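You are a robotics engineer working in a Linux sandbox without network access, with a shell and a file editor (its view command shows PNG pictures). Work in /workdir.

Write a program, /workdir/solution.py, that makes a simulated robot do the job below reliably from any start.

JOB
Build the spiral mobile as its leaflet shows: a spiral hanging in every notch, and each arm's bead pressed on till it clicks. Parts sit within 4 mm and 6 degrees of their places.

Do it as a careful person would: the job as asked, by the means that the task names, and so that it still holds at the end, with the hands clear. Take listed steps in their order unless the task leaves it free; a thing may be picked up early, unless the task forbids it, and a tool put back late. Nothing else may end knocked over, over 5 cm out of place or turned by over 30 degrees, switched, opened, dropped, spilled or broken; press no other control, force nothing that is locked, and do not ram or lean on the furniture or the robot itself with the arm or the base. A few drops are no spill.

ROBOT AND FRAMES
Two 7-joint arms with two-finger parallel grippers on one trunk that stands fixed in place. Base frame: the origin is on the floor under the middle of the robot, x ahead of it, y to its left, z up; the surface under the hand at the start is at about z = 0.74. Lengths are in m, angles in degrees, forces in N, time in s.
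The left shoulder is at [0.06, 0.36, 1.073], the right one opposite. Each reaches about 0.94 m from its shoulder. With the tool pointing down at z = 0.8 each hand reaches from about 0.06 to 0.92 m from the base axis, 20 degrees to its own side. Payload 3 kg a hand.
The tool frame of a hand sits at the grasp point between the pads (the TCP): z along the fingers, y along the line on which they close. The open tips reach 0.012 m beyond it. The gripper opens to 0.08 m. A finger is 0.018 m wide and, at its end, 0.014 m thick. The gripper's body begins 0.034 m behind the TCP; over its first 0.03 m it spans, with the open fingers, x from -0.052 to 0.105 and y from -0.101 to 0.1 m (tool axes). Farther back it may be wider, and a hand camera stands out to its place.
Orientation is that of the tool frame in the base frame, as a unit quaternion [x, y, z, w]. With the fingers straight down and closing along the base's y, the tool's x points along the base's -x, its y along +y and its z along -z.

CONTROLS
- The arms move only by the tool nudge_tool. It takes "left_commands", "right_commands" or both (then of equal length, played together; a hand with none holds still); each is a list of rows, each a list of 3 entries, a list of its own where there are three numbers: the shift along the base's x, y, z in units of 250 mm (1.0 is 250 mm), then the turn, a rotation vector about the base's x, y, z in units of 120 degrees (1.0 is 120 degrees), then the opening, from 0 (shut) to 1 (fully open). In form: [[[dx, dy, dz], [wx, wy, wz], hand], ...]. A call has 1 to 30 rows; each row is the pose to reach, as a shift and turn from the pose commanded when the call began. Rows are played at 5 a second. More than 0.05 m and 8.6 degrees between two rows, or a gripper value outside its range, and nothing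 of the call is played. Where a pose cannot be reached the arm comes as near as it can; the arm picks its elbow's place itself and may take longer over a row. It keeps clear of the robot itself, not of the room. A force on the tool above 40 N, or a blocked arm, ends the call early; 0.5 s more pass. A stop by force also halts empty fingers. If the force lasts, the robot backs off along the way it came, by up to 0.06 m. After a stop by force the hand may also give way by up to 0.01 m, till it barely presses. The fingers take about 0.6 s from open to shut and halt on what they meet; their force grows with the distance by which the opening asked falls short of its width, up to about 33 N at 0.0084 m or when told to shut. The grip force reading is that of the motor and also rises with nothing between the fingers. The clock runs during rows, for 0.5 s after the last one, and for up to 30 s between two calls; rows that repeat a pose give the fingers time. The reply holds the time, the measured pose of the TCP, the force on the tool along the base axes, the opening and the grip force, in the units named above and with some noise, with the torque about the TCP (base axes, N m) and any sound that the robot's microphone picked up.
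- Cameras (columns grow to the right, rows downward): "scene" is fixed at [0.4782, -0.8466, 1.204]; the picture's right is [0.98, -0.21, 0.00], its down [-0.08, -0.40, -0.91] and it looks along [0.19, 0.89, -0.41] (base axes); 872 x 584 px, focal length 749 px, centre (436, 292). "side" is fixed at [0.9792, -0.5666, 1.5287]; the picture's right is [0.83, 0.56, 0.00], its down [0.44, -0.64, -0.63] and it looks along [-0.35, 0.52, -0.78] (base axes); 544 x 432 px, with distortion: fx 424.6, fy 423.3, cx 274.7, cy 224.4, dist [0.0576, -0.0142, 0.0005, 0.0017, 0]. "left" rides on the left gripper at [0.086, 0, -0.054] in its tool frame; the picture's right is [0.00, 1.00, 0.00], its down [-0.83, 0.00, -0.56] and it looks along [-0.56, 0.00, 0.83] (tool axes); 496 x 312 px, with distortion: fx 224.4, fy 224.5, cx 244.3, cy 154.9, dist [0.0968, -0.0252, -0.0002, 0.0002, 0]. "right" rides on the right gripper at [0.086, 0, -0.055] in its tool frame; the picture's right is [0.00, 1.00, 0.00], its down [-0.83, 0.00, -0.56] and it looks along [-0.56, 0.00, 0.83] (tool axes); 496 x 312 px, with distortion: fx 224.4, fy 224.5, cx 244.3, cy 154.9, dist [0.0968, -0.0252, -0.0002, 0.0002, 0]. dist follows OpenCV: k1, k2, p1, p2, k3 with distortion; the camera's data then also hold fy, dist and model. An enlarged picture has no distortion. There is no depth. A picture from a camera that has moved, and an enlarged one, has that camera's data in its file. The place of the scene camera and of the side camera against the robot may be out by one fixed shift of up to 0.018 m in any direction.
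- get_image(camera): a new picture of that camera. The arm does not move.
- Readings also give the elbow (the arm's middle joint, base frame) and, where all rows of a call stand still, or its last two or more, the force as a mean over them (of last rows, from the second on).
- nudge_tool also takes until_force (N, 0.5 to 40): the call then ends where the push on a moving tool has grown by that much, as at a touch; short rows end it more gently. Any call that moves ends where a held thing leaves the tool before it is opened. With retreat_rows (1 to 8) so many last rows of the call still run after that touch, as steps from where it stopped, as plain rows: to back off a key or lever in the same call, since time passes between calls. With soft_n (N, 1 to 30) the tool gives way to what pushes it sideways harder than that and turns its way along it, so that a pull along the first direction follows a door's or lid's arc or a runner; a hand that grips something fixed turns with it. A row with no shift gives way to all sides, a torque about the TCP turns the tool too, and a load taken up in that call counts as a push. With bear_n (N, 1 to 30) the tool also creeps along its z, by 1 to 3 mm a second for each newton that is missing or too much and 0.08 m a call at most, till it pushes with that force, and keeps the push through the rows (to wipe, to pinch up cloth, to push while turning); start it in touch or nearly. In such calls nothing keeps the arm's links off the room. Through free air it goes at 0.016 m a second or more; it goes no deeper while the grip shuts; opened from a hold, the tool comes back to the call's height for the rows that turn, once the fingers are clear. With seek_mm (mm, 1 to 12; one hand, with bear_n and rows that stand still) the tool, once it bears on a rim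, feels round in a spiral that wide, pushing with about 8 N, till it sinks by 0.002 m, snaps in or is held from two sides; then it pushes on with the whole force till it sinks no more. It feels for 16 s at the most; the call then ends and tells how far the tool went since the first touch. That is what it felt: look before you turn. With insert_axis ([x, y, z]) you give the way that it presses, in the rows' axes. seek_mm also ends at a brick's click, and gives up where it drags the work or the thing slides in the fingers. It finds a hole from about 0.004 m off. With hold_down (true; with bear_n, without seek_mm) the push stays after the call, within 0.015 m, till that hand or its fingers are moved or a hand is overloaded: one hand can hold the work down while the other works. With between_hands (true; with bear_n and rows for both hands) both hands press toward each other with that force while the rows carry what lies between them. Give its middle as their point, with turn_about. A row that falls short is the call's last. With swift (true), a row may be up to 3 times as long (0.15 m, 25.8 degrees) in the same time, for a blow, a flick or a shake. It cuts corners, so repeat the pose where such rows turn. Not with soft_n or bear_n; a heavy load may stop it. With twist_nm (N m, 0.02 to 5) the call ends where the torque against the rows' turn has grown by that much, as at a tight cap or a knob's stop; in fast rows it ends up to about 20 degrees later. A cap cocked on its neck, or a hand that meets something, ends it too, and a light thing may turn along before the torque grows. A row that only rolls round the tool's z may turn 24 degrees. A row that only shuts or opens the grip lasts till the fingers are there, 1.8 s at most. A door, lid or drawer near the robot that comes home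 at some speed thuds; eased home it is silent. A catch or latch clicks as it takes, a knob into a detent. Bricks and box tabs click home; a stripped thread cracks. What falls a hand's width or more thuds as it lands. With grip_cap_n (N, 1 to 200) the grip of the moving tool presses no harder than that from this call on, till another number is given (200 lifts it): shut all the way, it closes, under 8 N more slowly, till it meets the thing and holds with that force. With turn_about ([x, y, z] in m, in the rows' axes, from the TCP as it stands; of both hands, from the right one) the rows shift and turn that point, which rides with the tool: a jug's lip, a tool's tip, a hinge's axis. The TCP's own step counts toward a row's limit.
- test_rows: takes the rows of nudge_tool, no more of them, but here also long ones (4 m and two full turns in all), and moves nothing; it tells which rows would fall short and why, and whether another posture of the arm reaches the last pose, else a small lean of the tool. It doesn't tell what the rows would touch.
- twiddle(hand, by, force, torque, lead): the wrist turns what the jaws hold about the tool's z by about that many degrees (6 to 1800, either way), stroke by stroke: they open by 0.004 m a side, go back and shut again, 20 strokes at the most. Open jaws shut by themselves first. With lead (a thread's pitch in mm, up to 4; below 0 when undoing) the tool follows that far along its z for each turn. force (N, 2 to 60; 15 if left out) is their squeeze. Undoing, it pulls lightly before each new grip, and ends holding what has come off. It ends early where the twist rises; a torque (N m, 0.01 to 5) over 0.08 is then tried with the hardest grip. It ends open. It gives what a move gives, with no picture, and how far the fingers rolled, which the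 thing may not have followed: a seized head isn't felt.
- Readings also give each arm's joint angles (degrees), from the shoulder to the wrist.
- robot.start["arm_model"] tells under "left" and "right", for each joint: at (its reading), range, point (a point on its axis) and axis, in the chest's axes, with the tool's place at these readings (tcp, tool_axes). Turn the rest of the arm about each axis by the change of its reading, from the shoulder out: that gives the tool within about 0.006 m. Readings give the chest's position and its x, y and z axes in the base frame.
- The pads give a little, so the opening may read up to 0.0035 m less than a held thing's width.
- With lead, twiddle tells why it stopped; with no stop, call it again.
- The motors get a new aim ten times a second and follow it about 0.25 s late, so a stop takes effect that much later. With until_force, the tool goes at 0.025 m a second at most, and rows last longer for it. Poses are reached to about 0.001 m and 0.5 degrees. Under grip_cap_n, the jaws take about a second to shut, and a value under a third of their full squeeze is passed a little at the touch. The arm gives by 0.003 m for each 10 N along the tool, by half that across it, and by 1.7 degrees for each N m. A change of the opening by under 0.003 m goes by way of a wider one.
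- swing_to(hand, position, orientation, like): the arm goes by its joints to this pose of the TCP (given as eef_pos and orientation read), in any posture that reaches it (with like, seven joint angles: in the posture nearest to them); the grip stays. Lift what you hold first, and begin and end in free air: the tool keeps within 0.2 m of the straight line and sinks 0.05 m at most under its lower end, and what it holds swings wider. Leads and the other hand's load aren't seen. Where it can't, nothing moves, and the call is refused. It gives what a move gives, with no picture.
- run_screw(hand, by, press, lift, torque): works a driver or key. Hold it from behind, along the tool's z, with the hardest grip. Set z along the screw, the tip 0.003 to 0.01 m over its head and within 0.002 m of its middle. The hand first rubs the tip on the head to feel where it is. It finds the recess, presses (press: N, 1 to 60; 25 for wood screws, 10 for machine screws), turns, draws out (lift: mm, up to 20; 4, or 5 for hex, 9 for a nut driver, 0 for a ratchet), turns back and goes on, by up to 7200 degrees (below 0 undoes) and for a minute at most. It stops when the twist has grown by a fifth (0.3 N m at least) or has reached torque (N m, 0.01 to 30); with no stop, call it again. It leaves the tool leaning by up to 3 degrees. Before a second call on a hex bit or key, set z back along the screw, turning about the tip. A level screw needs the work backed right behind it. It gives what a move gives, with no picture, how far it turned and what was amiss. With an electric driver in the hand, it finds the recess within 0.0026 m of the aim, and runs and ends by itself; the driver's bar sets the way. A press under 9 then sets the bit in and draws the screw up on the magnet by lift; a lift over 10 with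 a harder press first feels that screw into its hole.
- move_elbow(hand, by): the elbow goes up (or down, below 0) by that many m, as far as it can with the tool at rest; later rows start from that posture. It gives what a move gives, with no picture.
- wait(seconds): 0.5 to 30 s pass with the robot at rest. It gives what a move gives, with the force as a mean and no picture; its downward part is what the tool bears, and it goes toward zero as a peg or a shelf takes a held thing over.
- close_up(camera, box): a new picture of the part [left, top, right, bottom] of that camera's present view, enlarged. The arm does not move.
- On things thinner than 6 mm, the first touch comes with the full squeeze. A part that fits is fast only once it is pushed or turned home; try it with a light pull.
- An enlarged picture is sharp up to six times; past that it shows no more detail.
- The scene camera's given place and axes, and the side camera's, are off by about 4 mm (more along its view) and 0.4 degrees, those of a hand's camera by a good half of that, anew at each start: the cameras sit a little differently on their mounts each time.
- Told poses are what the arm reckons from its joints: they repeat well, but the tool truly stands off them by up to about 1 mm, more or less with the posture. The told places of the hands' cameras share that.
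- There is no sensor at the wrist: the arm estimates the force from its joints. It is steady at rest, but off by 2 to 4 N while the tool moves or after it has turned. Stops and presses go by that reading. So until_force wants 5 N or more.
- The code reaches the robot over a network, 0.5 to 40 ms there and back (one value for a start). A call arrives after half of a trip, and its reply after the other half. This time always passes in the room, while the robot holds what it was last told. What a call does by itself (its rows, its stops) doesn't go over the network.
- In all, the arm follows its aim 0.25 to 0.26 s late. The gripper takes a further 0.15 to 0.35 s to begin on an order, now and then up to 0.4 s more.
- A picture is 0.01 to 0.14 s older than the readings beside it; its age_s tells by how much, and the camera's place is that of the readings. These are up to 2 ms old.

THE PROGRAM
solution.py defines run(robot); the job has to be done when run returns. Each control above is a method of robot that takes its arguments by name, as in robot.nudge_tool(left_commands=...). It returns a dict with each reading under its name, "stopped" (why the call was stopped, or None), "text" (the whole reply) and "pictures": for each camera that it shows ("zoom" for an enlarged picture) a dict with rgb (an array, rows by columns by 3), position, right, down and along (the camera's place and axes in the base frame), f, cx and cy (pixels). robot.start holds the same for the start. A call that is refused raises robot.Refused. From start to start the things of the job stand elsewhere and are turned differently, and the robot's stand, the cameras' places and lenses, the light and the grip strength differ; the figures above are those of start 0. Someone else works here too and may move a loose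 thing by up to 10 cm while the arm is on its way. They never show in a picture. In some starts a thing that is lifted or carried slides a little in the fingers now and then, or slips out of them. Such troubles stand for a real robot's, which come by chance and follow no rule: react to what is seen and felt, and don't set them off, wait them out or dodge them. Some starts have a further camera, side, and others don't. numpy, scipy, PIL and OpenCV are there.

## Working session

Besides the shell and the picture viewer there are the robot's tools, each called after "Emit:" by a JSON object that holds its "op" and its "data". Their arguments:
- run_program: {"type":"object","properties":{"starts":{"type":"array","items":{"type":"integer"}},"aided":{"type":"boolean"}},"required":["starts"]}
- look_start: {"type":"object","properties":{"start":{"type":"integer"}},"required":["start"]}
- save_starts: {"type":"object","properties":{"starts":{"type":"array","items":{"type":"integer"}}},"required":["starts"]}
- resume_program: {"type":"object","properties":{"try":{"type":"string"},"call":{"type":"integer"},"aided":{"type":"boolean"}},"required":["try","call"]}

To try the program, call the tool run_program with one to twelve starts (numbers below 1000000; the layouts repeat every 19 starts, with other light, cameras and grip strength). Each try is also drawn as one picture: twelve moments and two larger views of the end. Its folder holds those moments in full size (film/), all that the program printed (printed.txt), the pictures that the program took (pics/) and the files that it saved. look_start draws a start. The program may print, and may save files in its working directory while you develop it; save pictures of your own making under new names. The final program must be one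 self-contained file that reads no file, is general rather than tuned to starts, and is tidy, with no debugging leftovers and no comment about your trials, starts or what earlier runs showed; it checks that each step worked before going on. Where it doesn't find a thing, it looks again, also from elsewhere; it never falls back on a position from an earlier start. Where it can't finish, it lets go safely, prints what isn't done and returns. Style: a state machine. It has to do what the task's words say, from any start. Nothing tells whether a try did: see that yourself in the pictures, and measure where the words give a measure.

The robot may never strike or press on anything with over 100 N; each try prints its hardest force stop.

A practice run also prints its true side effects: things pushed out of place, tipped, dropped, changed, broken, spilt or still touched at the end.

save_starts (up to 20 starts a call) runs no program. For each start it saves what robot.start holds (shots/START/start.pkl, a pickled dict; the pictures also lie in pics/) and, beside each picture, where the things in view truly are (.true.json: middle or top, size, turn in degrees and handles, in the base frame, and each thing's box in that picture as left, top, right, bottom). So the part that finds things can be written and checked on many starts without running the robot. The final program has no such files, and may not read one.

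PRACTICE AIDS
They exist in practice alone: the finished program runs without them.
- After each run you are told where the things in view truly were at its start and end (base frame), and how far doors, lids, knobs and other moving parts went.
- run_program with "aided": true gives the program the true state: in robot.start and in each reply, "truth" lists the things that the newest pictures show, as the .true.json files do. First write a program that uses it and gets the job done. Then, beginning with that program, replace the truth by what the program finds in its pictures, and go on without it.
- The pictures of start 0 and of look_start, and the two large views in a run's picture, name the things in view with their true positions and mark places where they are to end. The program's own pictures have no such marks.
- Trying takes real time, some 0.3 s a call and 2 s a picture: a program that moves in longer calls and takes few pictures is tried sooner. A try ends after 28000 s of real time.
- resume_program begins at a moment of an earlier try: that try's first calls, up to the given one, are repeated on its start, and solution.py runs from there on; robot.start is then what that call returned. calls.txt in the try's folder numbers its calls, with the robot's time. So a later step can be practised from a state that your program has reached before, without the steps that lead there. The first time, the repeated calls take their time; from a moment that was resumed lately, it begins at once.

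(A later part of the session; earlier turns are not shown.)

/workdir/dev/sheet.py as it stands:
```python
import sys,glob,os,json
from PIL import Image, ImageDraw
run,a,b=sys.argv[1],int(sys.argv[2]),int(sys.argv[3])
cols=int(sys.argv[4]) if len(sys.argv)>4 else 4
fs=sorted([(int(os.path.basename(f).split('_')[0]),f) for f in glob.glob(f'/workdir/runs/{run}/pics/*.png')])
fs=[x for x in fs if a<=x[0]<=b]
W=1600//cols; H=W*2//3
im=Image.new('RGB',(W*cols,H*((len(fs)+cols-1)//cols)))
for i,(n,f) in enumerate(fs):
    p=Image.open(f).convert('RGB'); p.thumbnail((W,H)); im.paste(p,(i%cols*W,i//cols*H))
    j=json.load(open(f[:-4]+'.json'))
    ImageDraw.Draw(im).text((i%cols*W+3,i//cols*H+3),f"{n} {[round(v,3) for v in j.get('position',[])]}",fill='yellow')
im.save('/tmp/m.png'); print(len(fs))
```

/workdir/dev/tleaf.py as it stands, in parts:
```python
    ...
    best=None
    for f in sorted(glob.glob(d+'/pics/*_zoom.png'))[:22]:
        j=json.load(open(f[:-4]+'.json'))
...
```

View /tmp/m.png

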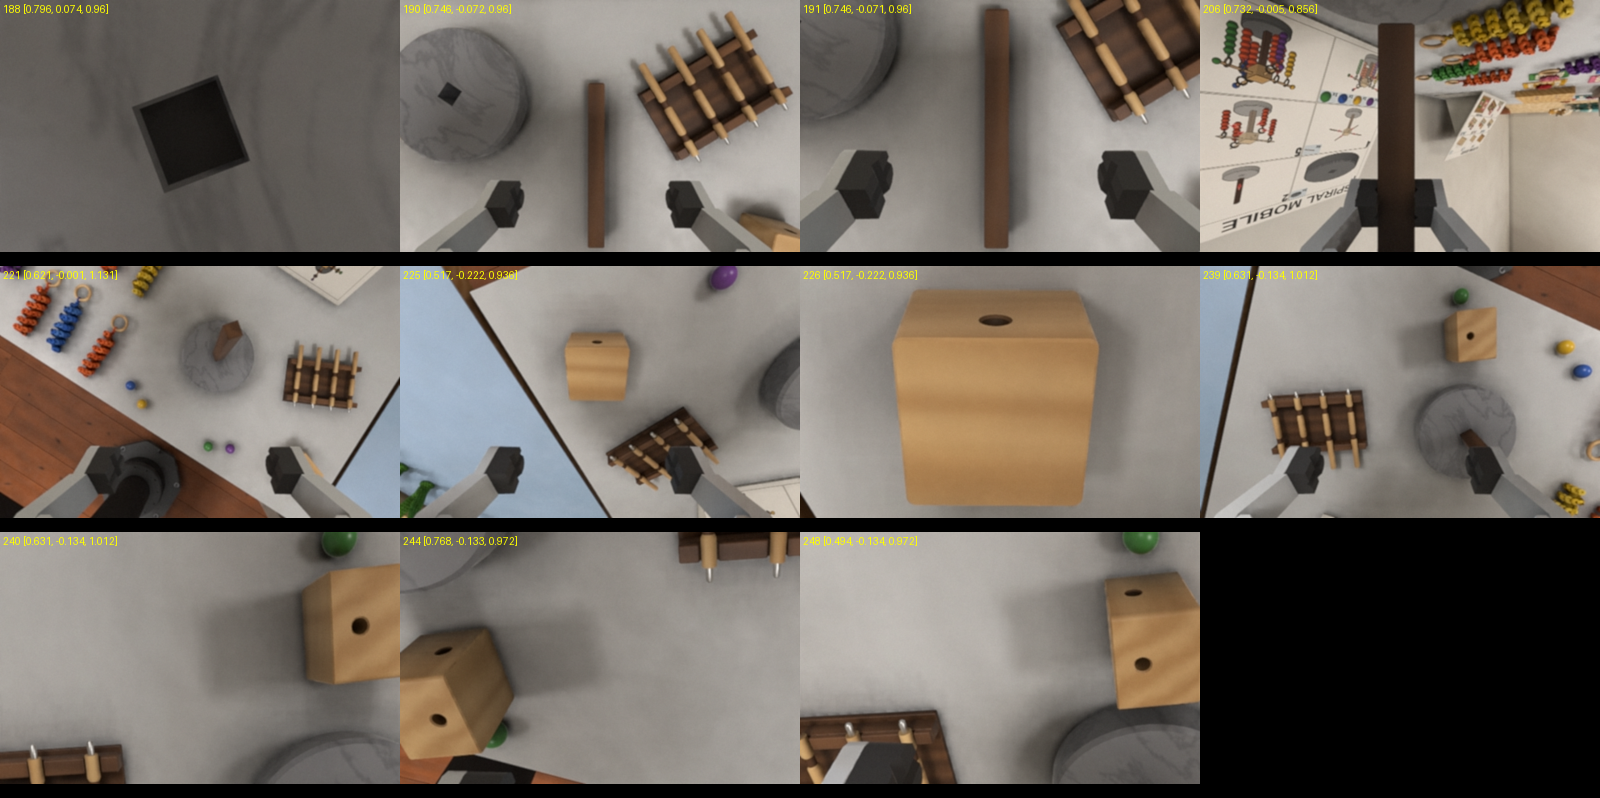

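```bash
cd /workdir && sed -n 268,315p src/h_work.py; cat src/f_hand.py
```

```text
        hand.grip(OPEN)
        thing, grasp = self.close_in(hand, thing, for_use, accept)
        hand.grip(grasp.opening)
        hand.go(backed(grasp.tool, 0.06))
        with self.leaving(hand, backed(grasp.tool, 0.05), grasp.opening):
            self.world.forget(thing)
            if hand.go(grasp.tool, touch=10):
                if hand.pose.p[2] > grasp.tool.p[2] + (0.003 if for_use else 0.007):
                    self.blocked = self.blocked[-8:] + [grasp.tool]
                    raise Trouble(f"the fingers met something above the {thing.name}")
                hand.step(Z * 0.001)
            held = as_held(thing, hand.pose)
            for force in SQUEEZE.get(thing.kind, (200,)):
                hand.grip(0, force)
            least, most = GRIPPED[thing.kind]
            if not least < hand.read("opening") < most:
                self.blocked = self.blocked[-8:] + [grasp.tool]
                raise Trouble(f"the fingers missed the {thing.name}")
            hand.held, hand.taken_from = held, thing.at(hand.pose * held.pose)

    def inspect(self, hand):
        """Measures how the held part sits in the fingers; one that has slid too far is put back, to be taken anew."""
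        load = hand.load
        view = hand.look(extent(load), 0.012)
        pose, support = load.fitted(*HELD_PLAY[load.kind], [view], hand.pose)
        if support < 0.7:
            slid, slid_support = load.fitted(*SLID_PLAY[load.kind == "bead"], [view], hand.pose)
            if slid_support > support + 0.1:
                pose, support = slid, slid_support
        deeper = (load.pose.p - pose.p) @ hand.pose.R[:, 2]
        if load.kind == "bead" and deeper > 0.0015:
            # A bead that seems to sit deeper in the hand sits lower; one picture doesn't tell the two apart.
            sight = pose.p - view.pose.p
            pose = pose.shifted(sight * deeper / (sight @ hand.pose.R[:, 2]))
        if support > LEAST_SUPPORT[load.kind]:
            hand.held = load.at(hand.pose.inverse() * pose)
        if support <= LEAST_SUPPORT[load.kind] or not sits_firmly(hand.held):
            self.put_back(hand)
            raise Trouble(f"the {load.name} didn't sit right in the fingers")

    def user_of(self, thing):
        return self.left if thing.kind in ("spiral", "bead") else self.right

    def usable(self, thing, accept=anyhow):
        """Whether the hand that builds a part in will be able to take it where it lies, when its turn comes."""
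        hand = self.user_of(thing)
        if norm((thing.middle - hand.chain.shoulder)[:2]) > 0.8:
            return False
# ---------------------------------------------------------------- the hands

OPEN, FREE, STRIDE = 0.08, 0.04, 0.03
STILL = (np.zeros(3), np.zeros(3))
GRIPPED = {"post": (0.014, 0.021), "hub": (0.052, 0.060), "arm": (0.004, 0.0095), "spiral": (0.018, 0.032),
           "bead": (0.015, 0.0215)}


class Trouble(Exception):
    """Something went wrong that a fresh try may mend."""


class Refusal(Trouble):
    """The robot declined a call, and nothing moved."""


class Slip(Trouble):
    """The held part has left the fingers."""


class Detour(Exception):
    """Something else had to be done first, and the step starts anew."""


class Link:
    """The robot with its latest readings, and a count of the clicks that it has heard."""

    def __init__(self, robot):
        self.robot, self.reading, self.clicks = robot, robot.start, 0

    def call(self, control, **arguments):
        try:
            reply = getattr(self.robot, control)(**arguments)
        except self.robot.Refused as refusal:
            raise Refusal(f"{control} was refused: {refusal}")
        if "left_eef_pos" in reply:
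            self.reading = reply
        self.clicks += any(line.startswith("heard") and "snap" in line for line in reply["text"].splitlines())
        return reply


class Hand:
    """One arm with its gripper and camera. What it holds is a Thing whose pose is in the tool's frame."""

    def __init__(self, link, name, last_seen):
        start, self.last_seen = link.reading, last_seen
        self.link, self.name, self.lens = link, name, start["pictures"][name]
        self.chain = Chain(start["arm_model"][name], Pose(start["chest position"], np.array(start["chest axes"]).T))
        self.camera = self.pose.inverse() * camera_of(self.lens)
        self.mount, self.white, self.random = Pose(), np.ones(3), np.random.default_rng(0)
        self.aim, self.held, self.taken_from, self.resting = OPEN, None, None, np.zeros((0, 4))
        self.commanded = self.pose.p

    def read(self, what):
        return np.array(self.link.reading[f"{self.name}_{what}"], float)

    @property
    def pose(self):
        return Pose(self.read("eef_pos"), Rotation.from_quat(self.read("orientation")).as_matrix())

    @property
    def load(self):
        """The held part as it stands in the room."""
        return self.held.at(self.pose * self.held.pose)

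    @property
    def skims(self):
        """Whether the load is one that would roll far if it fell, and so is carried low."""
        return bool(self.held) and self.held.kind == "bead"

    def cargo(self):
        return body_of([self.load] if self.held else [])

    def body(self):
        return np.vstack([self.chain.body(self.read("joint angles"), self.read("opening")), self.cargo()])

    def look(self, points=None, margin=0.006, mask_fingers=True):
        """A picture from the hand's camera, enlarged around these points."""
        lens, size = self.lens, np.array(self.lens["rgb"].shape[1::-1], float)
        middle, share = size / 2, 1.0
        if points is not None:
            local = (self.pose * self.camera).inverse()(np.atleast_2d(points))
            local = (local[:, None] + margin * corners((-1, 1), (-1, 1), (0,))).reshape(-1, 3)
            rays = np.c_[np.clip(local[:, :2] / np.maximum(local[:, 2:], 0.01), -1.2, 1.2), np.ones(len(local))]
            matrix = np.array([[lens["f"], 0, lens["cx"]], [0, lens.get("fy", lens["f"]), lens["cy"]], [0, 0, 1]])
            distortion = np.array(lens.get("dist", np.zeros(5)), float)
            pixels = cv2.projectPoints(rays, np.zeros(3), np.zeros(3), matrix, distortion)[0]
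            pixels = np.clip(pixels[:, 0], 0, size)
            share = np.clip(np.max(np.ptp(pixels, axis=0) / size), 1 / 6, 1)
            middle = np.clip((pixels.min(0) + pixels.max(0)) / 2, share * size / 2, size - share * size / 2)
        box = np.clip(np.r_[middle - share * size / 2, middle + share * size / 2], 0, np.r_[size, size])
        picture = self.link.call("close_up", camera=self.name, box=box.tolist())["pictures"]["zoom"]
        # Moves go by the hand's readings, so the view takes its place from them; the picture gives finer axes.
        tool = Pose(self.pose.p, camera_of(picture).R @ self.camera.R.T)
        opening = self.read("opening") if mask_fingers else None
        return View(picture, tool * self.camera * self.mount, self.white, tool, opening)

    def calibrate(self):
        """Finds how the camera truly sits, from the finger pads in its picture. Tells whether it could."""
        self.mount = Pose()
        views = [self.look(self.pose([0.004, side * 0.045, -0.003]), 0.018, False) for side in (1, -1)]
        x, support = fit(pad_outline, [0.0025] * 3 + [0.2] * 3, views)
        if support > 0.7:
            self.mount = Pose().stepped(x)
        return support > 0.7

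    def checked(self, reply, commanded):
        """The reply of a move, unless the held part has left the fingers.

        Rows count from the commanded place, about which the reached one scatters; so that place is tracked.
        """
        lag = commanded - self.pose.p
        self.commanded = self.pose.p + lag * (0.7 if norm(lag) < 0.002 and not reply["stopped"] else 0)
        if self.held and self.read("opening") < GRIPPED[self.held.kind][0]:
            lost = self.load
            self.grip(GRIPPED[lost.kind][1] + 0.014)
            raise Slip(f"the {lost.name} slipped out of the {self.name} hand")
        return reply

    def play(self, steps, **options):
        rows = [[(np.asarray(shift) / 0.25).tolist(), (np.asarray(spin) / 120).tolist(), self.aim / OPEN]
                for shift, spin in steps]
        reply = self.link.call("nudge_tool", **{f"{self.name}_commands": rows}, **options)
        return self.checked(reply, self.commanded + steps[-1][0])

    def step(self, shift, spin=np.zeros(3), pace=0.025, touch=None):
        """Moves on smoothly by a shift and a turn, or till it feels a touch of that force. Gives the last reply."""
        rows = max(norm(shift) / pace, norm(spin) / 4, 2)
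        calls = int(np.ceil(rows / 29))
        time = np.linspace(0, 1, int(np.ceil(rows / calls)) + 1)[1:]
        steps = [(shift * share, spin * share) for share in time ** 2 * (3 - 2 * time) / calls]
        for _ in range(calls):
            reply = self.play(steps, **({"until_force": touch} if touch else {}))
            if reply["stopped"]:
                if not touch:
                    raise Trouble(f"the {self.name} hand was stopped on its way")
                break
        return reply

    def go(self, goal, pace=0.025, touch=None):
        """Goes straight to a pose. Tells whether a touch ended the way before."""
        for _ in range(3):
            shift, spin = goal.p - self.commanded, turn_of(goal.R @ self.pose.R.T)
            if norm(shift) < 0.0006 and norm(spin) < 0.6:
                break
            if self.step(shift, spin, pace, touch)["stopped"]:
                return True
        if norm(goal.p - self.pose.p) > 0.004:
            raise Trouble(f"the {self.name} hand fell short of its aim")
        return False

    def grip(self, opening, force=200):
        if self.held:
            self.last_seen[self.held.name] = self.load.middle
        if opening != self.aim or not opening:
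            self.aim, self.held = opening, None
            self.play([STILL] * (1 if opening else 3), grip_cap_n=force)

    def press(self, goal):
        """Makes for a place that lies beyond what the work allows, and then eases off till it barely presses."""
        aim, shift = goal, goal - self.commanded
        for _ in range(4):
            if self.step(shift, pace=0.0015, touch=30)["stopped"]:
                break
            shift = self.pose.p - aim
            if norm(shift) < 0.0012:
                break
            aim = self.pose.p

    def stroke(self, tool, shift):
        """Sets the shut fingertips on what lies just under this pose, and draws them along."""
        self.grip(0, 10)
        self.go(tool.shifted(Z * 0.005))
        try:
            self.step(-Z * 0.014, pace=0.001, touch=5)
            self.step(-Z * 0.0022)
            self.step(shift, pace=0.003)
        finally:
            self.step(Z * 0.006, pace=0.001)
            self.step(Z * 0.08)

    def lay_over(self, tool):
        """Lays down a long part whose far end has swung low and touches: by an arc about that end, in a loose grip."""
        end = max((body_of([self.held.at(tool * self.held.pose)])[:, :3] - tool.p) * [1, 1, 0], key=norm)
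        height = self.pose.p[2] - tool.p[2]
        length = max(norm(end) + 0.012, height)
        angles = np.linspace(np.degrees(np.arcsin(height / length)), 0, 25)
        arc = circle(tool.p + unit(end) * length, -unit(end), Z, length, angles)[0]
        self.step(Z * 0.012)
        self.go(Pose(arc[0] + Z * 0.012, tool.R))
        self.go(Pose(arc[0], tool.R), pace=0.003)
        self.play([STILL] * 3, grip_cap_n=3)
        self.play([(place - self.commanded, np.zeros(3)) for place in arc], until_force=15)
        self.play([STILL], grip_cap_n=20)

    def seek(self, direction, force, width):
        """Feels round for a hole that the held part just missed."""
        return self.play([STILL] * 5, bear_n=force, seek_mm=width, insert_axis=direction.tolist())

    def wiggle(self, axis, width):
        """Circles ever wider about a level axis, and comes back."""
        radii = np.linspace(0.4, 1, 25)[:, None] * width
        path = circle(np.zeros(3), Z, np.cross(Z, axis), radii, np.arange(25) * 40)[0]
        self.play([(shift, np.zeros(3)) for shift in [*path, np.zeros(3)]])

    def clearance(self, q, obstacles):
        tool, links = self.chain.links(q)
        front = np.vstack([balls(tool.p, 0.013), body_of([self.held.at(tool * self.held.pose)] if self.held else [])])
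        return min(hand_gap(tool, max(self.aim, self.read("opening")), obstacles), links_gap(links, obstacles),
                   gap_between(front, obstacles), np.min(front[:, 2] - front[:, 3]) - TABLE)

    def free_air(self, q, obstacles, level=0.0):
        """The lowest posture above this one and the level that is well clear of all; or else the clearest."""
        start, first = self.chain.forward(q)[0], self.clearance(q, obstacles)
        best, best_gap = q, first
        for height in np.arange(0.02, 0.27, 0.02):
            low = start.p[2] + height < level + 0.01
            q = self.chain.solve(start.shifted(Z * height), q) if best_gap < FREE or low else None
            gap = -1 if q is None else self.clearance(q, obstacles)
            if gap < min(0.001, first - 0.003):
                break
            if gap > best_gap + 0.002 or (low and gap > FREE):
                best, best_gap = q, gap
        return best

    def detours(self, start, target):
        """Chains of postures from start to target: straight, then raised or swung out, then at random."""
        yield [start, target]
        outward = SIDE[self.name] * self.chain.axes[0, 2]
        for lift, aside in ((10, 0), (20, 0), (10, 15), (32, 0), (22, 25), (0, 25), (35, 40)):
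            for stops in ((0.5,), (0.12, 0.88)):
                detour = np.array([aside * outward, -lift, 0, 0, 0, 0, 0])
                yield [start, *(start + (target - start) * stop + detour for stop in stops), target]
        for spread in np.linspace(8, 30, 150):
            stops = np.sort(self.random.random(self.random.integers(1, 3)))
            between = [start + (target - start) * stop + self.random.normal(0, spread, 7) for stop in stops]
            yield [start, *between, target]

    def carrying_ways(self, start, target, hazard):
        """Chains of postures that keep a load low and over bare table, the best first."""
        a, b = (self.chain.forward(q)[0].p for q in (start, target))
        time = np.linspace(0, 1, 13)[:, None]
        bows = corners(np.linspace(-0.12, 0.12, 7), np.linspace(-0.12, 0.12, 5), (0, 0.05, 0.1))
        paths = sorted((a + (b - a) * time + 4 * time * (1 - time) * bow for bow in bows), key=hazard)
        for path, early in product(paths[:60], (1.0, 2.0, 0.5)):
            route = [start]
            for place, share in zip(path[1:-1], time[1:-1, 0] ** early):
                q = start + (target - start) * share
                q = self.chain.solve(Pose(place, self.chain.forward(q)[0].R), q)
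                if q is None or np.max(np.abs(q - route[-1])) > 45:
                    break
                route.append(q)
            else:
                yield route + [target]

    def sunk(self, place, q, obstacles, room=0.025):
        """The lowest posture like q, with the tool just over this place on the table, that leaves room; or None."""
        R = self.chain.forward(q)[0].R
        for height in TABLE + np.array([0.045, 0.06, 0.075, 0.09, 0.11, 0.13]):
            low = self.chain.solve(Pose([*place[:2], height], R), q)
            if low is None or self.clearance(low, obstacles) > room:
                return low
        return None

    def skimming_ways(self, start, target, obstacles, hazard):
        """Chains of postures just over the table, by a best-first search.

        A node counts the strides along x and y from the target, and the steps by which the hand has yet to turn.
        """
        a, b = (self.chain.forward(q)[0].p for q in (start, target))
        first = np.r_[np.rint((a - b)[:2] / STRIDE), 1 + np.max(np.abs(target - start)) // 25]
        gaps = np.array([self.clearance(q, obstacles) for q in (start, target)])
        postures, reached, queue = {}, {}, []

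        def go_on(node, cost, route, turning):
            reached[node] = cost, route
            for move in product((-1, 0, 1), (-1, 0, 1), turning):
                then = tuple(np.add(node, move))
                if then[2] >= 0:
                    heappush(queue, (cost + STRIDE * (norm(move) + 3 * norm(then)), then, node))

        go_on(tuple(first + Z), 0, [start], (-1,))
        while queue and len(postures) < 1000:
            _, node, before = heappop(queue)
            (cost, route), place = reached[before], b + STRIDE * np.r_[node[:2], 0]
            room = min(0.022, *(gaps - 0.003 + np.abs([node - first, node]) @ [0.005, 0.005, 0.01]))
            if node not in postures:
                postures[node] = self.sunk(place, target + (start - target) * node[2] / first[2], obstacles, room)
            q = postures[node]
            if node in reached or q is None or np.max(np.abs(q - route[-1])) > 45:
                continue
            if self.clearance((q + route[-1]) / 2, obstacles) > room - 0.005:
                if any(node):
                    hop = np.array([self.chain.forward(end)[0].p for end in (route[-1], q)])
                    go_on(node, cost + hazard(hop) + 0.01, route + [q], (0, -1))
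                else:
                    yield route + [q, target]

    def clear_routes(self, ways, target, obstacles, ample):
        """Those of the ways to a posture that keep amply clear of the obstacles, and after them the narrower ones."""
        start, narrow = self.read("joint angles"), []
        ends = [(self.chain.forward(q)[0].p, self.clearance(q, obstacles)) for q in (start, target)]
        needed = min([0.012] + [end_gap - 0.002 for _, end_gap in ends])
        for route in ways:
            if any(self.chain.margin(q) < 6 for q in route[1:-1]):
                continue
            slack = 1.0
            for q in np.vstack([np.linspace(a, b, 2 + int(np.max(np.abs(b - a) * [3, 3, 2, 3, 1.5, 1.5, 1]) / 7))
                                for a, b in zip(route, route[1:])]):
                gap, place = self.clearance(q, obstacles), self.chain.forward(q)[0].p
                wanted = min([ample] + [end_gap - 0.006 + 0.2 * norm(place - end) for end, end_gap in ends])
                slack = min(slack, gap - wanted)
                if gap < min(needed, wanted):
                    break
            else:
                if slack >= 0:
                    yield route
                else:
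                    narrow.append((slack, route))
        yield from (route for _, route in sorted(narrow, key=lambda found: -found[0]))

    def swing_to(self, q):
        tool = self.chain.forward(q)[0]
        reply = self.link.call("swing_to", hand=self.name, position=tool.p.tolist(), like=q.tolist(),
                               orientation=Rotation.from_matrix(tool.R).as_quat().tolist())
        if self.checked(reply, tool.p)["stopped"]:
            raise Trouble(f"the {self.name} hand was stopped on its way")

    def swing(self, route):
        for a, b in zip(route, route[1:]):
            for q in np.linspace(a, b, 2 + int(np.max(np.abs(b - a) / [50, 40, 60, 50, 70, 60, 130])))[1:]:
                self.swing_to(q)

    def glide(self, route):
        """Follows a route slowly, by rows, and sets the elbow right where the robot has chosen another."""
        fine = np.vstack([np.linspace(a, b, 2 + int(np.max(np.abs(b - a))))[1:] for a, b in zip(route, route[1:])])
        stops, last = [], self.pose
        for q, tool in zip(fine, (self.chain.forward(q)[0] for q in fine)):
            if norm(tool.p - last.p) > 0.016 or norm(turn_of(tool.R @ last.R.T)) > 4.5:
                stops.append(q)
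                last = tool
        for piece in np.array_split(stops + [fine[-1]], 1 + len(stops) // (6 if self.skims else 12)):
            tools = [self.chain.forward(q)[0] for q in piece]
            if self.play([(tool.p - self.commanded, turn_of(tool.R @ self.pose.R.T)) for tool in tools])["stopped"]:
                raise Trouble(f"the {self.name} hand was stopped on its way")
            if np.max(np.abs(self.read("joint angles") - piece[-1])) > 8:
                self.swing_to(piece[-1])

    def cross_to(self, target, obstacles, hazard):
        """Takes the first clear route that the robot accepts."""
        for refused in range(8):
            start = self.read("joint angles")
            ways = chained(self.carrying_ways(start, target, hazard) if self.held else (), self.detours(start, target))
            routes = list(islice(self.clear_routes(ways, target, obstacles, 0.8 * FREE), refused + 1))
            if routes:
                with suppress(Refusal):
                    return self.glide(routes[-1]) if self.held else self.swing(routes[-1])
            if len(routes) <= refused:
                break
        raise Trouble(f"the {self.name} hand finds no clear way")

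    def skim(self, target, obstacles, hazard):
        """Carries the load just over the table, and up or down only at the ends. Tells whether it could."""
        ways = islice(self.skimming_ways(self.read("joint angles"), target, obstacles, hazard), 3)
        for route in self.clear_routes(ways, target, obstacles, 0.012):
            with suppress(Refusal):
                self.glide(route)
                return True
            break
        return False

    def travel(self, goal, posture, obstacles, hazard):
        """Goes up into free air, over to the goal in the given posture, and down to it; or else skims there."""
        if self.skims and self.skim(posture, obstacles, hazard):
            self.go(goal)
            return
        here, above = self.read("joint angles"), self.free_air(posture, obstacles)
        level = self.chain.forward(above)[0].p[2] if self.held else 0
        rise = self.chain.forward(self.free_air(here, obstacles, level))[0].p[2] - self.chain.forward(here)[0].p[2]
        if rise > 0.01:
            self.step(Z * rise, pace=0.015)
        self.cross_to(above, obstacles, hazard)
        self.go(goal.shifted(Z * (self.pose.p[2] - goal.p[2]) * (above is not posture)))
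        if above is not posture and self.go(goal, touch=12):
            raise Trouble(f"the {self.name} hand met something on its way down")
```

```bash
cd /workdir && cat src/g_world.py; awk '$2>1230 && $2<1400' runs/050_start114/calls.txt | tr '\n' ';' | cut -c1-5000; ls runs/050_start114/pics | grep png | sed 's/_zoom.png//' | sort -n | tr '\n' ' ' | tail -c 1500
```

```text
# ---------------------------------------------------------------- what lies where

PARTS = {"post": 1, "hub": 1, "arm": 4, "orange spiral": 4,
         **{f"{colour} {kind}": 1 for colour in COLOURS for kind in ("spiral", "bead")}}
TRUNK = balls(corners((-0.11,), (0,), np.arange(0.75, 1.6, 0.06)), 0.06)
SPINES = {"post": np.linspace(-Z * 0.08, Z * 0.08, 12), "hub": around(np.zeros(3), 0.015, 8),
          "arm": np.linspace(X * 0.012, X * 0.118, 16), "spiral": np.linspace(-X * 0.04, -X * 0.12, 12),
          "bead": around(np.zeros(3), 0.004, 6)}


class World:
    """The loose parts, the leaflet, the bare table and the mobile, as last seen."""

    def __init__(self):
        self.things, self.feet, self.leaflet, self.mobile, self.floor = [], [], None, None, Floor()
        self.last_seen, self.rack = {}, []

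    def named(self, name):
        return [thing for thing in self.things if thing.name == name]

    def like(self, thing):
        """The known parts that are this very one."""
        return [old for old in self.named(thing.name) if norm(old.middle - thing.middle) < (
            0.008 if min(old.merit, thing.merit) >= SURE and thing.kind == "arm" else 0.02)]

    def forget(self, thing):
        self.things = [old for old in self.things if old not in self.like(thing)]
        self.last_seen[thing.name] = thing.middle

    def foot(self):
        """The pose of the foot that most pictures agree on, if one was seen."""
        def votes(foot):
            agreeing = sum(norm(other.pose.p - foot.pose.p) < 0.01 for other in self.feet)
            return foot.merit + agreeing - 2 * abs(foot.pose.p[1])
        return max(self.feet, key=votes).pose if self.feet else None

    def standing(self, mobile=None):
        """The balls of the mobile, widened by its play, and of the leaflet."""
        mobile = mobile or self.mobile
        body = body_of(mobile.parts() if mobile else [])
        body[:, 3] += np.clip((body[:, 2] - TABLE - FOOT_H) * 0.04, 0, 0.006)
        return np.vstack([body, body_of([self.leaflet] if self.leaflet else [])])

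    def obstacles(self, but=None, mobile=None):
        """The balls of all but this part. The arms' rack counts only for a part that doesn't lie on it."""
        things = [thing for thing in self.things if not but or thing not in self.like(but)]
        if but and gap_between(body_of([but]), body_of(self.rack)) > 0.002:
            things += self.rack
        return np.vstack([body_of(things), self.standing(mobile), self.floor.beyond, TRUNK])

    def room(self, thing, shift):
        """The distance from a lying part, if shifted so, to all other things and the table's edge."""
        there = body_of([thing]) + np.r_[shift, 0]
        return min(gap_between(there, self.obstacles(thing)), np.min(self.floor.room(there) - there[:, 3]) + 0.006)

    def can_slide(self, thing, shift):
        least = min(self.room(thing, 0 * shift) - 0.001, 0.004)
        return all(self.room(thing, shift * share) > least for share in np.linspace(0.15, 1, 6))

    def hazard(self, path):
        """How bad it would be to drop something on this path."""
        plan, points = body_of(self.things + self.mobile.parts()) * [1, 1, 0, 1], (path[1:] + path[:-1]) / 2
        to_things = np.min(distance.cdist(points * [1, 1, 0], plan[:, :3]) - plan[:, 3], 1)
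        room = np.minimum(self.floor.room(points), to_things)
        near_edge = np.clip(1 - self.floor.inland(points) / 0.08, 0, 1)
        risk = 1 + 6 * (points[:, 2] - TABLE) + 3 * np.clip(1 - room / 0.05, 0, 1) + 15 * near_edge ** 2
        return risk @ np.linalg.norm(np.diff(path, axis=0), axis=1)

    def in_sight(self, point, eye, screens):
        if self.leaflet and behind_leaflet(self.leaflet, point, eye):
            return False
        return not screened(point, eye, screens)[0]

    def resting_point(self, point, eye):
        """The point, drawn toward the eye till it is out of the foot and before the leaflet."""
        for far in np.arange(0, 0.1, 0.005):
            at = point + unit(eye - point) * far
            in_foot = norm((at - self.mobile.foot.p)[:2]) < FOOT_R - 0.005 and at[2] < TABLE + FOOT_H + 0.007
            if not in_foot and not (self.leaflet and behind_leaflet(self.leaflet, at, eye)):
                return at
        return point

    def unexplained(self, points):
        """Which points lie over the table and in no known part."""
        plan, free = body_of(self.things), self.floor.inland(points) > 0.002
        free[free] = np.all(distance.cdist(points[free, :2], plan[:, :2]) > plan[:, 3] + 0.003, 1)
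        return free

    def take_in(self, view, mapping=False):
        """Brings the list of things up to date with a picture. Gives those that it shows."""
        classes, eye, screens = Classes(view), view.pose.p, view.screens
        if mapping:
            self.floor.add(classes)
            self.feet += [foot for foot in find_feet(classes) if self.in_sight(foot.pose.p, eye, screens)]
        for leaflet in find_leaflets(classes):
            if self.leaflet is None or leaflet.merit > self.leaflet.merit:
                self.leaflet = leaflet
        if self.mobile and self.mobile.post:
            screens = np.vstack([screens, body_of(self.mobile.parts()[1:]) + [0, 0, 0, 0.004]])
        for thing in list(self.things):
            spine = thing.pose(SPINES[thing.kind])
            if (view.shows(spine).all() and norm(thing.middle - eye) < 0.5 and not screened(spine, eye, screens).any()
                    and classes.share(classes.grey, spine) > 0.8):
                self.forget(thing)
        seen = [thing for finder in FINDERS for thing in finder(classes)
                if 0.36 < thing.middle[0] < 1.0 and abs(thing.middle[1]) < 0.62
                and self.in_sight(thing.middle, eye, screens)]
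        for thing in seen:
            same = self.like(thing)
            thing.merit *= min(1.0, 0.35 / norm(thing.middle - eye))
            if all(thing.merit > 0.8 * old.merit for old in same):
                self.things = [old for old in self.things if old not in same] + [thing]
        if self.leaflet and mapping:
            self.things = [thing for thing in self.things if not behind_leaflet(self.leaflet, thing.middle, eye)]
        return seen

    def spots(self, thing, place):
        """Free places to lay a part, clear of the way from the foot to the given place; the nearest first."""
        others = body_of([other for other in self.things if other not in self.like(thing)])
        found, height = [], TABLE + RODS[thing.kind][2]
        for spin in {"bead": (0,), "hub": (0, 30, -30)}.get(thing.kind, range(-150, 181, 30)):
            lying = thing.at(Pose((0, 0, 0), turn(Z * spin) @ thing.pose.R))
            body = body_of([lying]) - np.r_[lying.middle, 0]
            middles = corners(np.arange(0.44, 0.8, 0.02), np.arange(-0.46, 0.47, 0.02), (height,))
            for middle in middles[self.floor.room(middles) > 0.03]:
                there = body + np.r_[middle, 0]
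                if np.min(self.floor.room(there) - there[:, 3]) > 0.018 and gap_between(there, others) > 0.022:
                    spot = lying.at(lying.pose.shifted(middle - lying.middle))
                    if not in_the_way(spot, self.mobile.foot.p, place, 0.012):
                        found.append((norm(middle - thing.middle) + abs(spin) / 600, spot))
        return [spot for _, spot in sorted(found, key=lambda spot: spot[0])]


849 1230.9 s nudge_tool;850 1232.4 s nudge_tool;851 1234.4 s nudge_tool;852 1235.3 s nudge_tool;853 1240.8 s nudge_tool;854 1241.7 s nudge_tool;855 1242.8 s nudge_tool;856 1244.7 s nudge_tool;857 1245.8 s nudge_tool;858 1245.8 s close_up;859 1248.2 s swing_to;860 1249.8 s swing_to;861 1251.2 s nudge_tool;862 1253.9 s swing_to;863 1255.2 s swing_to;864 1256.6 s swing_to;865 1261.0 s nudge_tool;866 1261.0 s close_up;867 1261.2 s close_up;868 1262.3 s nudge_tool;869 1263.3 s nudge_tool;870 1266.2 s nudge_tool;871 1269.0 s nudge_tool;872 1270.5 s nudge_tool;873 1272.2 s nudge_tool;874 1274.2 s nudge_tool;875 1276.0 s nudge_tool;876 1277.2 s swing_to;877 1278.9 s nudge_tool;878 1280.6 s nudge_tool;879 1281.6 s swing_to;880 1283.3 s nudge_tool;881 1285.0 s nudge_tool;882 1288.2 s swing_to;883 1290.6 s swing_to;884 1290.6 s close_up;885 1291.6 s nudge_tool;886 1292.8 s nudge_tool;887 1294.3 s nudge_tool;888 1295.8 s nudge_tool;889 1296.7 s nudge_tool;890 1298.5 s nudge_tool;891 1300.0 s nudge_tool;892 1300.0 s close_up;893 1301.5 s nudge_tool;894 1301.5 s close_up;895 1302.7 s nudge_tool;896 1302.7 s close_up;897 1303.6 s nudge_tool;898 1304.5 s nudge_tool;899 1308.0 s nudge_tool;900 1309.3 s nudge_tool;901 1310.2 s nudge_tool;902 1311.3 s nudge_tool;903 1313.0 s nudge_tool;904 1314.2 s nudge_tool;905 1314.2 s close_up;906 1315.7 s nudge_tool;907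 1315.7 s close_up;908 1316.9 s nudge_tool;909 1318.1 s nudge_tool;910 1320.0 s nudge_tool;911 1321.1 s nudge_tool;912 1322.2 s nudge_tool;913 1324.4 s swing_to;914 1326.7 s swing_to;915 1329.5 s swing_to;916 1332.3 s swing_to;917 1332.3 s close_up;918 1333.3 s nudge_tool;919 1334.4 s nudge_tool;920 1335.9 s nudge_tool;921 1337.2 s nudge_tool;922 1338.1 s nudge_tool;923 1343.6 s nudge_tool;924 1344.5 s nudge_tool;925 1345.6 s nudge_tool;926 1347.5 s nudge_tool;927 1348.6 s nudge_tool;928 1348.6 s close_up;929 1350.3 s swing_to;930 1352.5 s swing_to;931 1354.0 s nudge_tool;932 1356.7 s swing_to;933 1359.3 s swing_to;934 1363.0 s nudge_tool;935 1363.0 s close_up;936 1363.1 s close_up;937 1364.2 s nudge_tool;938 1365.1 s nudge_tool;939 1368.0 s nudge_tool;940 1370.9 s nudge_tool;941 1372.0 s nudge_tool;942 1373.5 s nudge_tool;943 1375.5 s nudge_tool;944 1376.5 s swing_to;945 1378.2 s nudge_tool;946 1379.2 s swing_to;947 1380.9 s nudge_tool;948 1382.6 s nudge_tool;949 1384.3 s nudge_tool;950 1387.5 s swing_to;951 1389.9 s swing_to;952 1389.9 s close_up;953 1391.1 s nudge_tool;954 1392.4 s nudge_tool;955 1393.9 s nudge_tool;956 1395.4 s nudge_tool;957 1396.3 s nudge_tool;958 1398.1 s nudge_tool;959 1399.6 s nudge_tool;960 1399.6 s close_up;
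000_left.png 000_right.png 000_scene.png 000_side.png 002 004 006 007 008 011 013 015 019 020 021 023 026 028 034 035 059 061 062 077 100 104 105 118 119 124 129 133 137 138 151 153 156 161 164 175 180 181 194 196 198 203 205 206 208 212 213 218 230 233 234 247 249 251 255 258 259 261 265 266 270 281 284 285 298 300 302 307 309 310 312 316 317 322 333 336 337 350 352 354 358 360 361 363 368 369 373 374 387 388 390 392 400 402 412 423 430 431 442 443 446 448 457 459 467 479 485 486 498 499 502 505 508 509 513 516 519 520 528 539 548 549 551 553 561 563 572 582 588 589 603 604 606 608 616 618 626 627 639 640 642 644 652 655 665 676 682 683 695 696 698 700 708 710 718 730 736 737 751 752 754 756 766 768 776 777 795 807 814 815 828 829 831 833 842 844 852 853 871 880 882 884 893 895 905 916 925 926 943 951 953 955 964 966 977 988 995 996 1012 1021 1023 1025 1034 1036 1047 1048 1065 1077 1085 1086 1105 1113 1115 1117 1133 1134 1138 1139 1144 1145 1150 1153 1156 1159 1163 1168 1172 1175 1178 1181 1185 1191 1195 1198 1201 1202 1206 1207 1212 1213 1218 1223 1227 1230 1234 1239 1243 1246 1249 1250 1255 1256 1261 1262 1266 1269 1272 1275 1279 1284 1288 1291 1294 1297 1301 1306 1310 1313 1317 1323 1327 1330 1334 1339 1343 1346 1349 1360 1363 1364 1367 1368 1372 1373 1377 1380 1383 1386 1390 1396 1400 1403 1406 1409 1413 1418 1422 1425 1429 1434 1438 1441 1445 1450 1454 1457 
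```

```bash
cd /workdir && python3 dev/sheet.py 050_start114 1065 1160 4; awk '$1>1030 && $1<1100' runs/050_start114/calls.txt | tr '\n' ';'
```

```text
18
1031 1502.4 s nudge_tool;1032 1503.5 s swing_to;1033 1505.3 s nudge_tool;1034 1506.3 s swing_to;1035 1507.8 s nudge_tool;1036 1508.8 s swing_to;1037 1510.3 s nudge_tool;1038 1511.8 s nudge_tool;1039 1512.9 s swing_to;1040 1514.4 s nudge_tool;1041 1517.6 s swing_to;1042 1520.0 s swing_to;1043 1520.0 s close_up;1044 1521.0 s nudge_tool;1045 1522.2 s nudge_tool;1046 1523.7 s nudge_tool;1047 1525.7 s nudge_tool;1048 1526.6 s nudge_tool;1049 1528.4 s nudge_tool;1050 1529.9 s nudge_tool;1051 1529.9 s close_up;1052 1531.4 s nudge_tool;1053 1531.4 s close_up;1054 1532.7 s nudge_tool;1055 1532.7 s close_up;1056 1533.8 s nudge_tool;1057 1535.9 s nudge_tool;1058 1536.8 s nudge_tool;1059 1540.0 s swing_to;1060 1542.3 s swing_to;1061 1544.3 s nudge_tool;1062 1545.4 s nudge_tool;1063 1546.4 s nudge_tool;1064 1547.8 s swing_to;1065 1549.8 s swing_to;1066 1551.8 s swing_to;1067 1553.0 s swing_to;1068 1555.6 s swing_to;1069 1558.3 s swing_to;1070 1558.3 s close_up;1071 1558.3 s close_up;1072 1559.8 s swing_to;1073 1561.3 s swing_to;1074 1562.6 s nudge_tool;1075 1562.6 s close_up;1076 1562.7 s close_up;1077 1563.6 s nudge_tool;1078 1566.8 s swing_to;1079 1570.0 s swing_to;1080 1572.1 s nudge_tool;1081 1572.1 s close_up;1082 1572.1 s close_up;1083 1573.3 s nudge_tool;1084 1575.2 s swing_to;1085 1576.5 s nudge_tool;1086 1577.8 s swing_to;1087 1577.8 s close_up;1088 1579.2 s swing_to;1089 1580.5 s swing_to;1090 1580.6 s close_up;1091 1581.9 s swing_to;1092 1583.8 s swing_to;1093 1583.8 s close_up;1094 1586.3 s swing_to;1095 1588.8 s swing_to;1096 1588.8 s close_up;1097 1591.3 s swing_to;1098 1593.4 s swing_to;1099 1595.2 s swing_to;
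```

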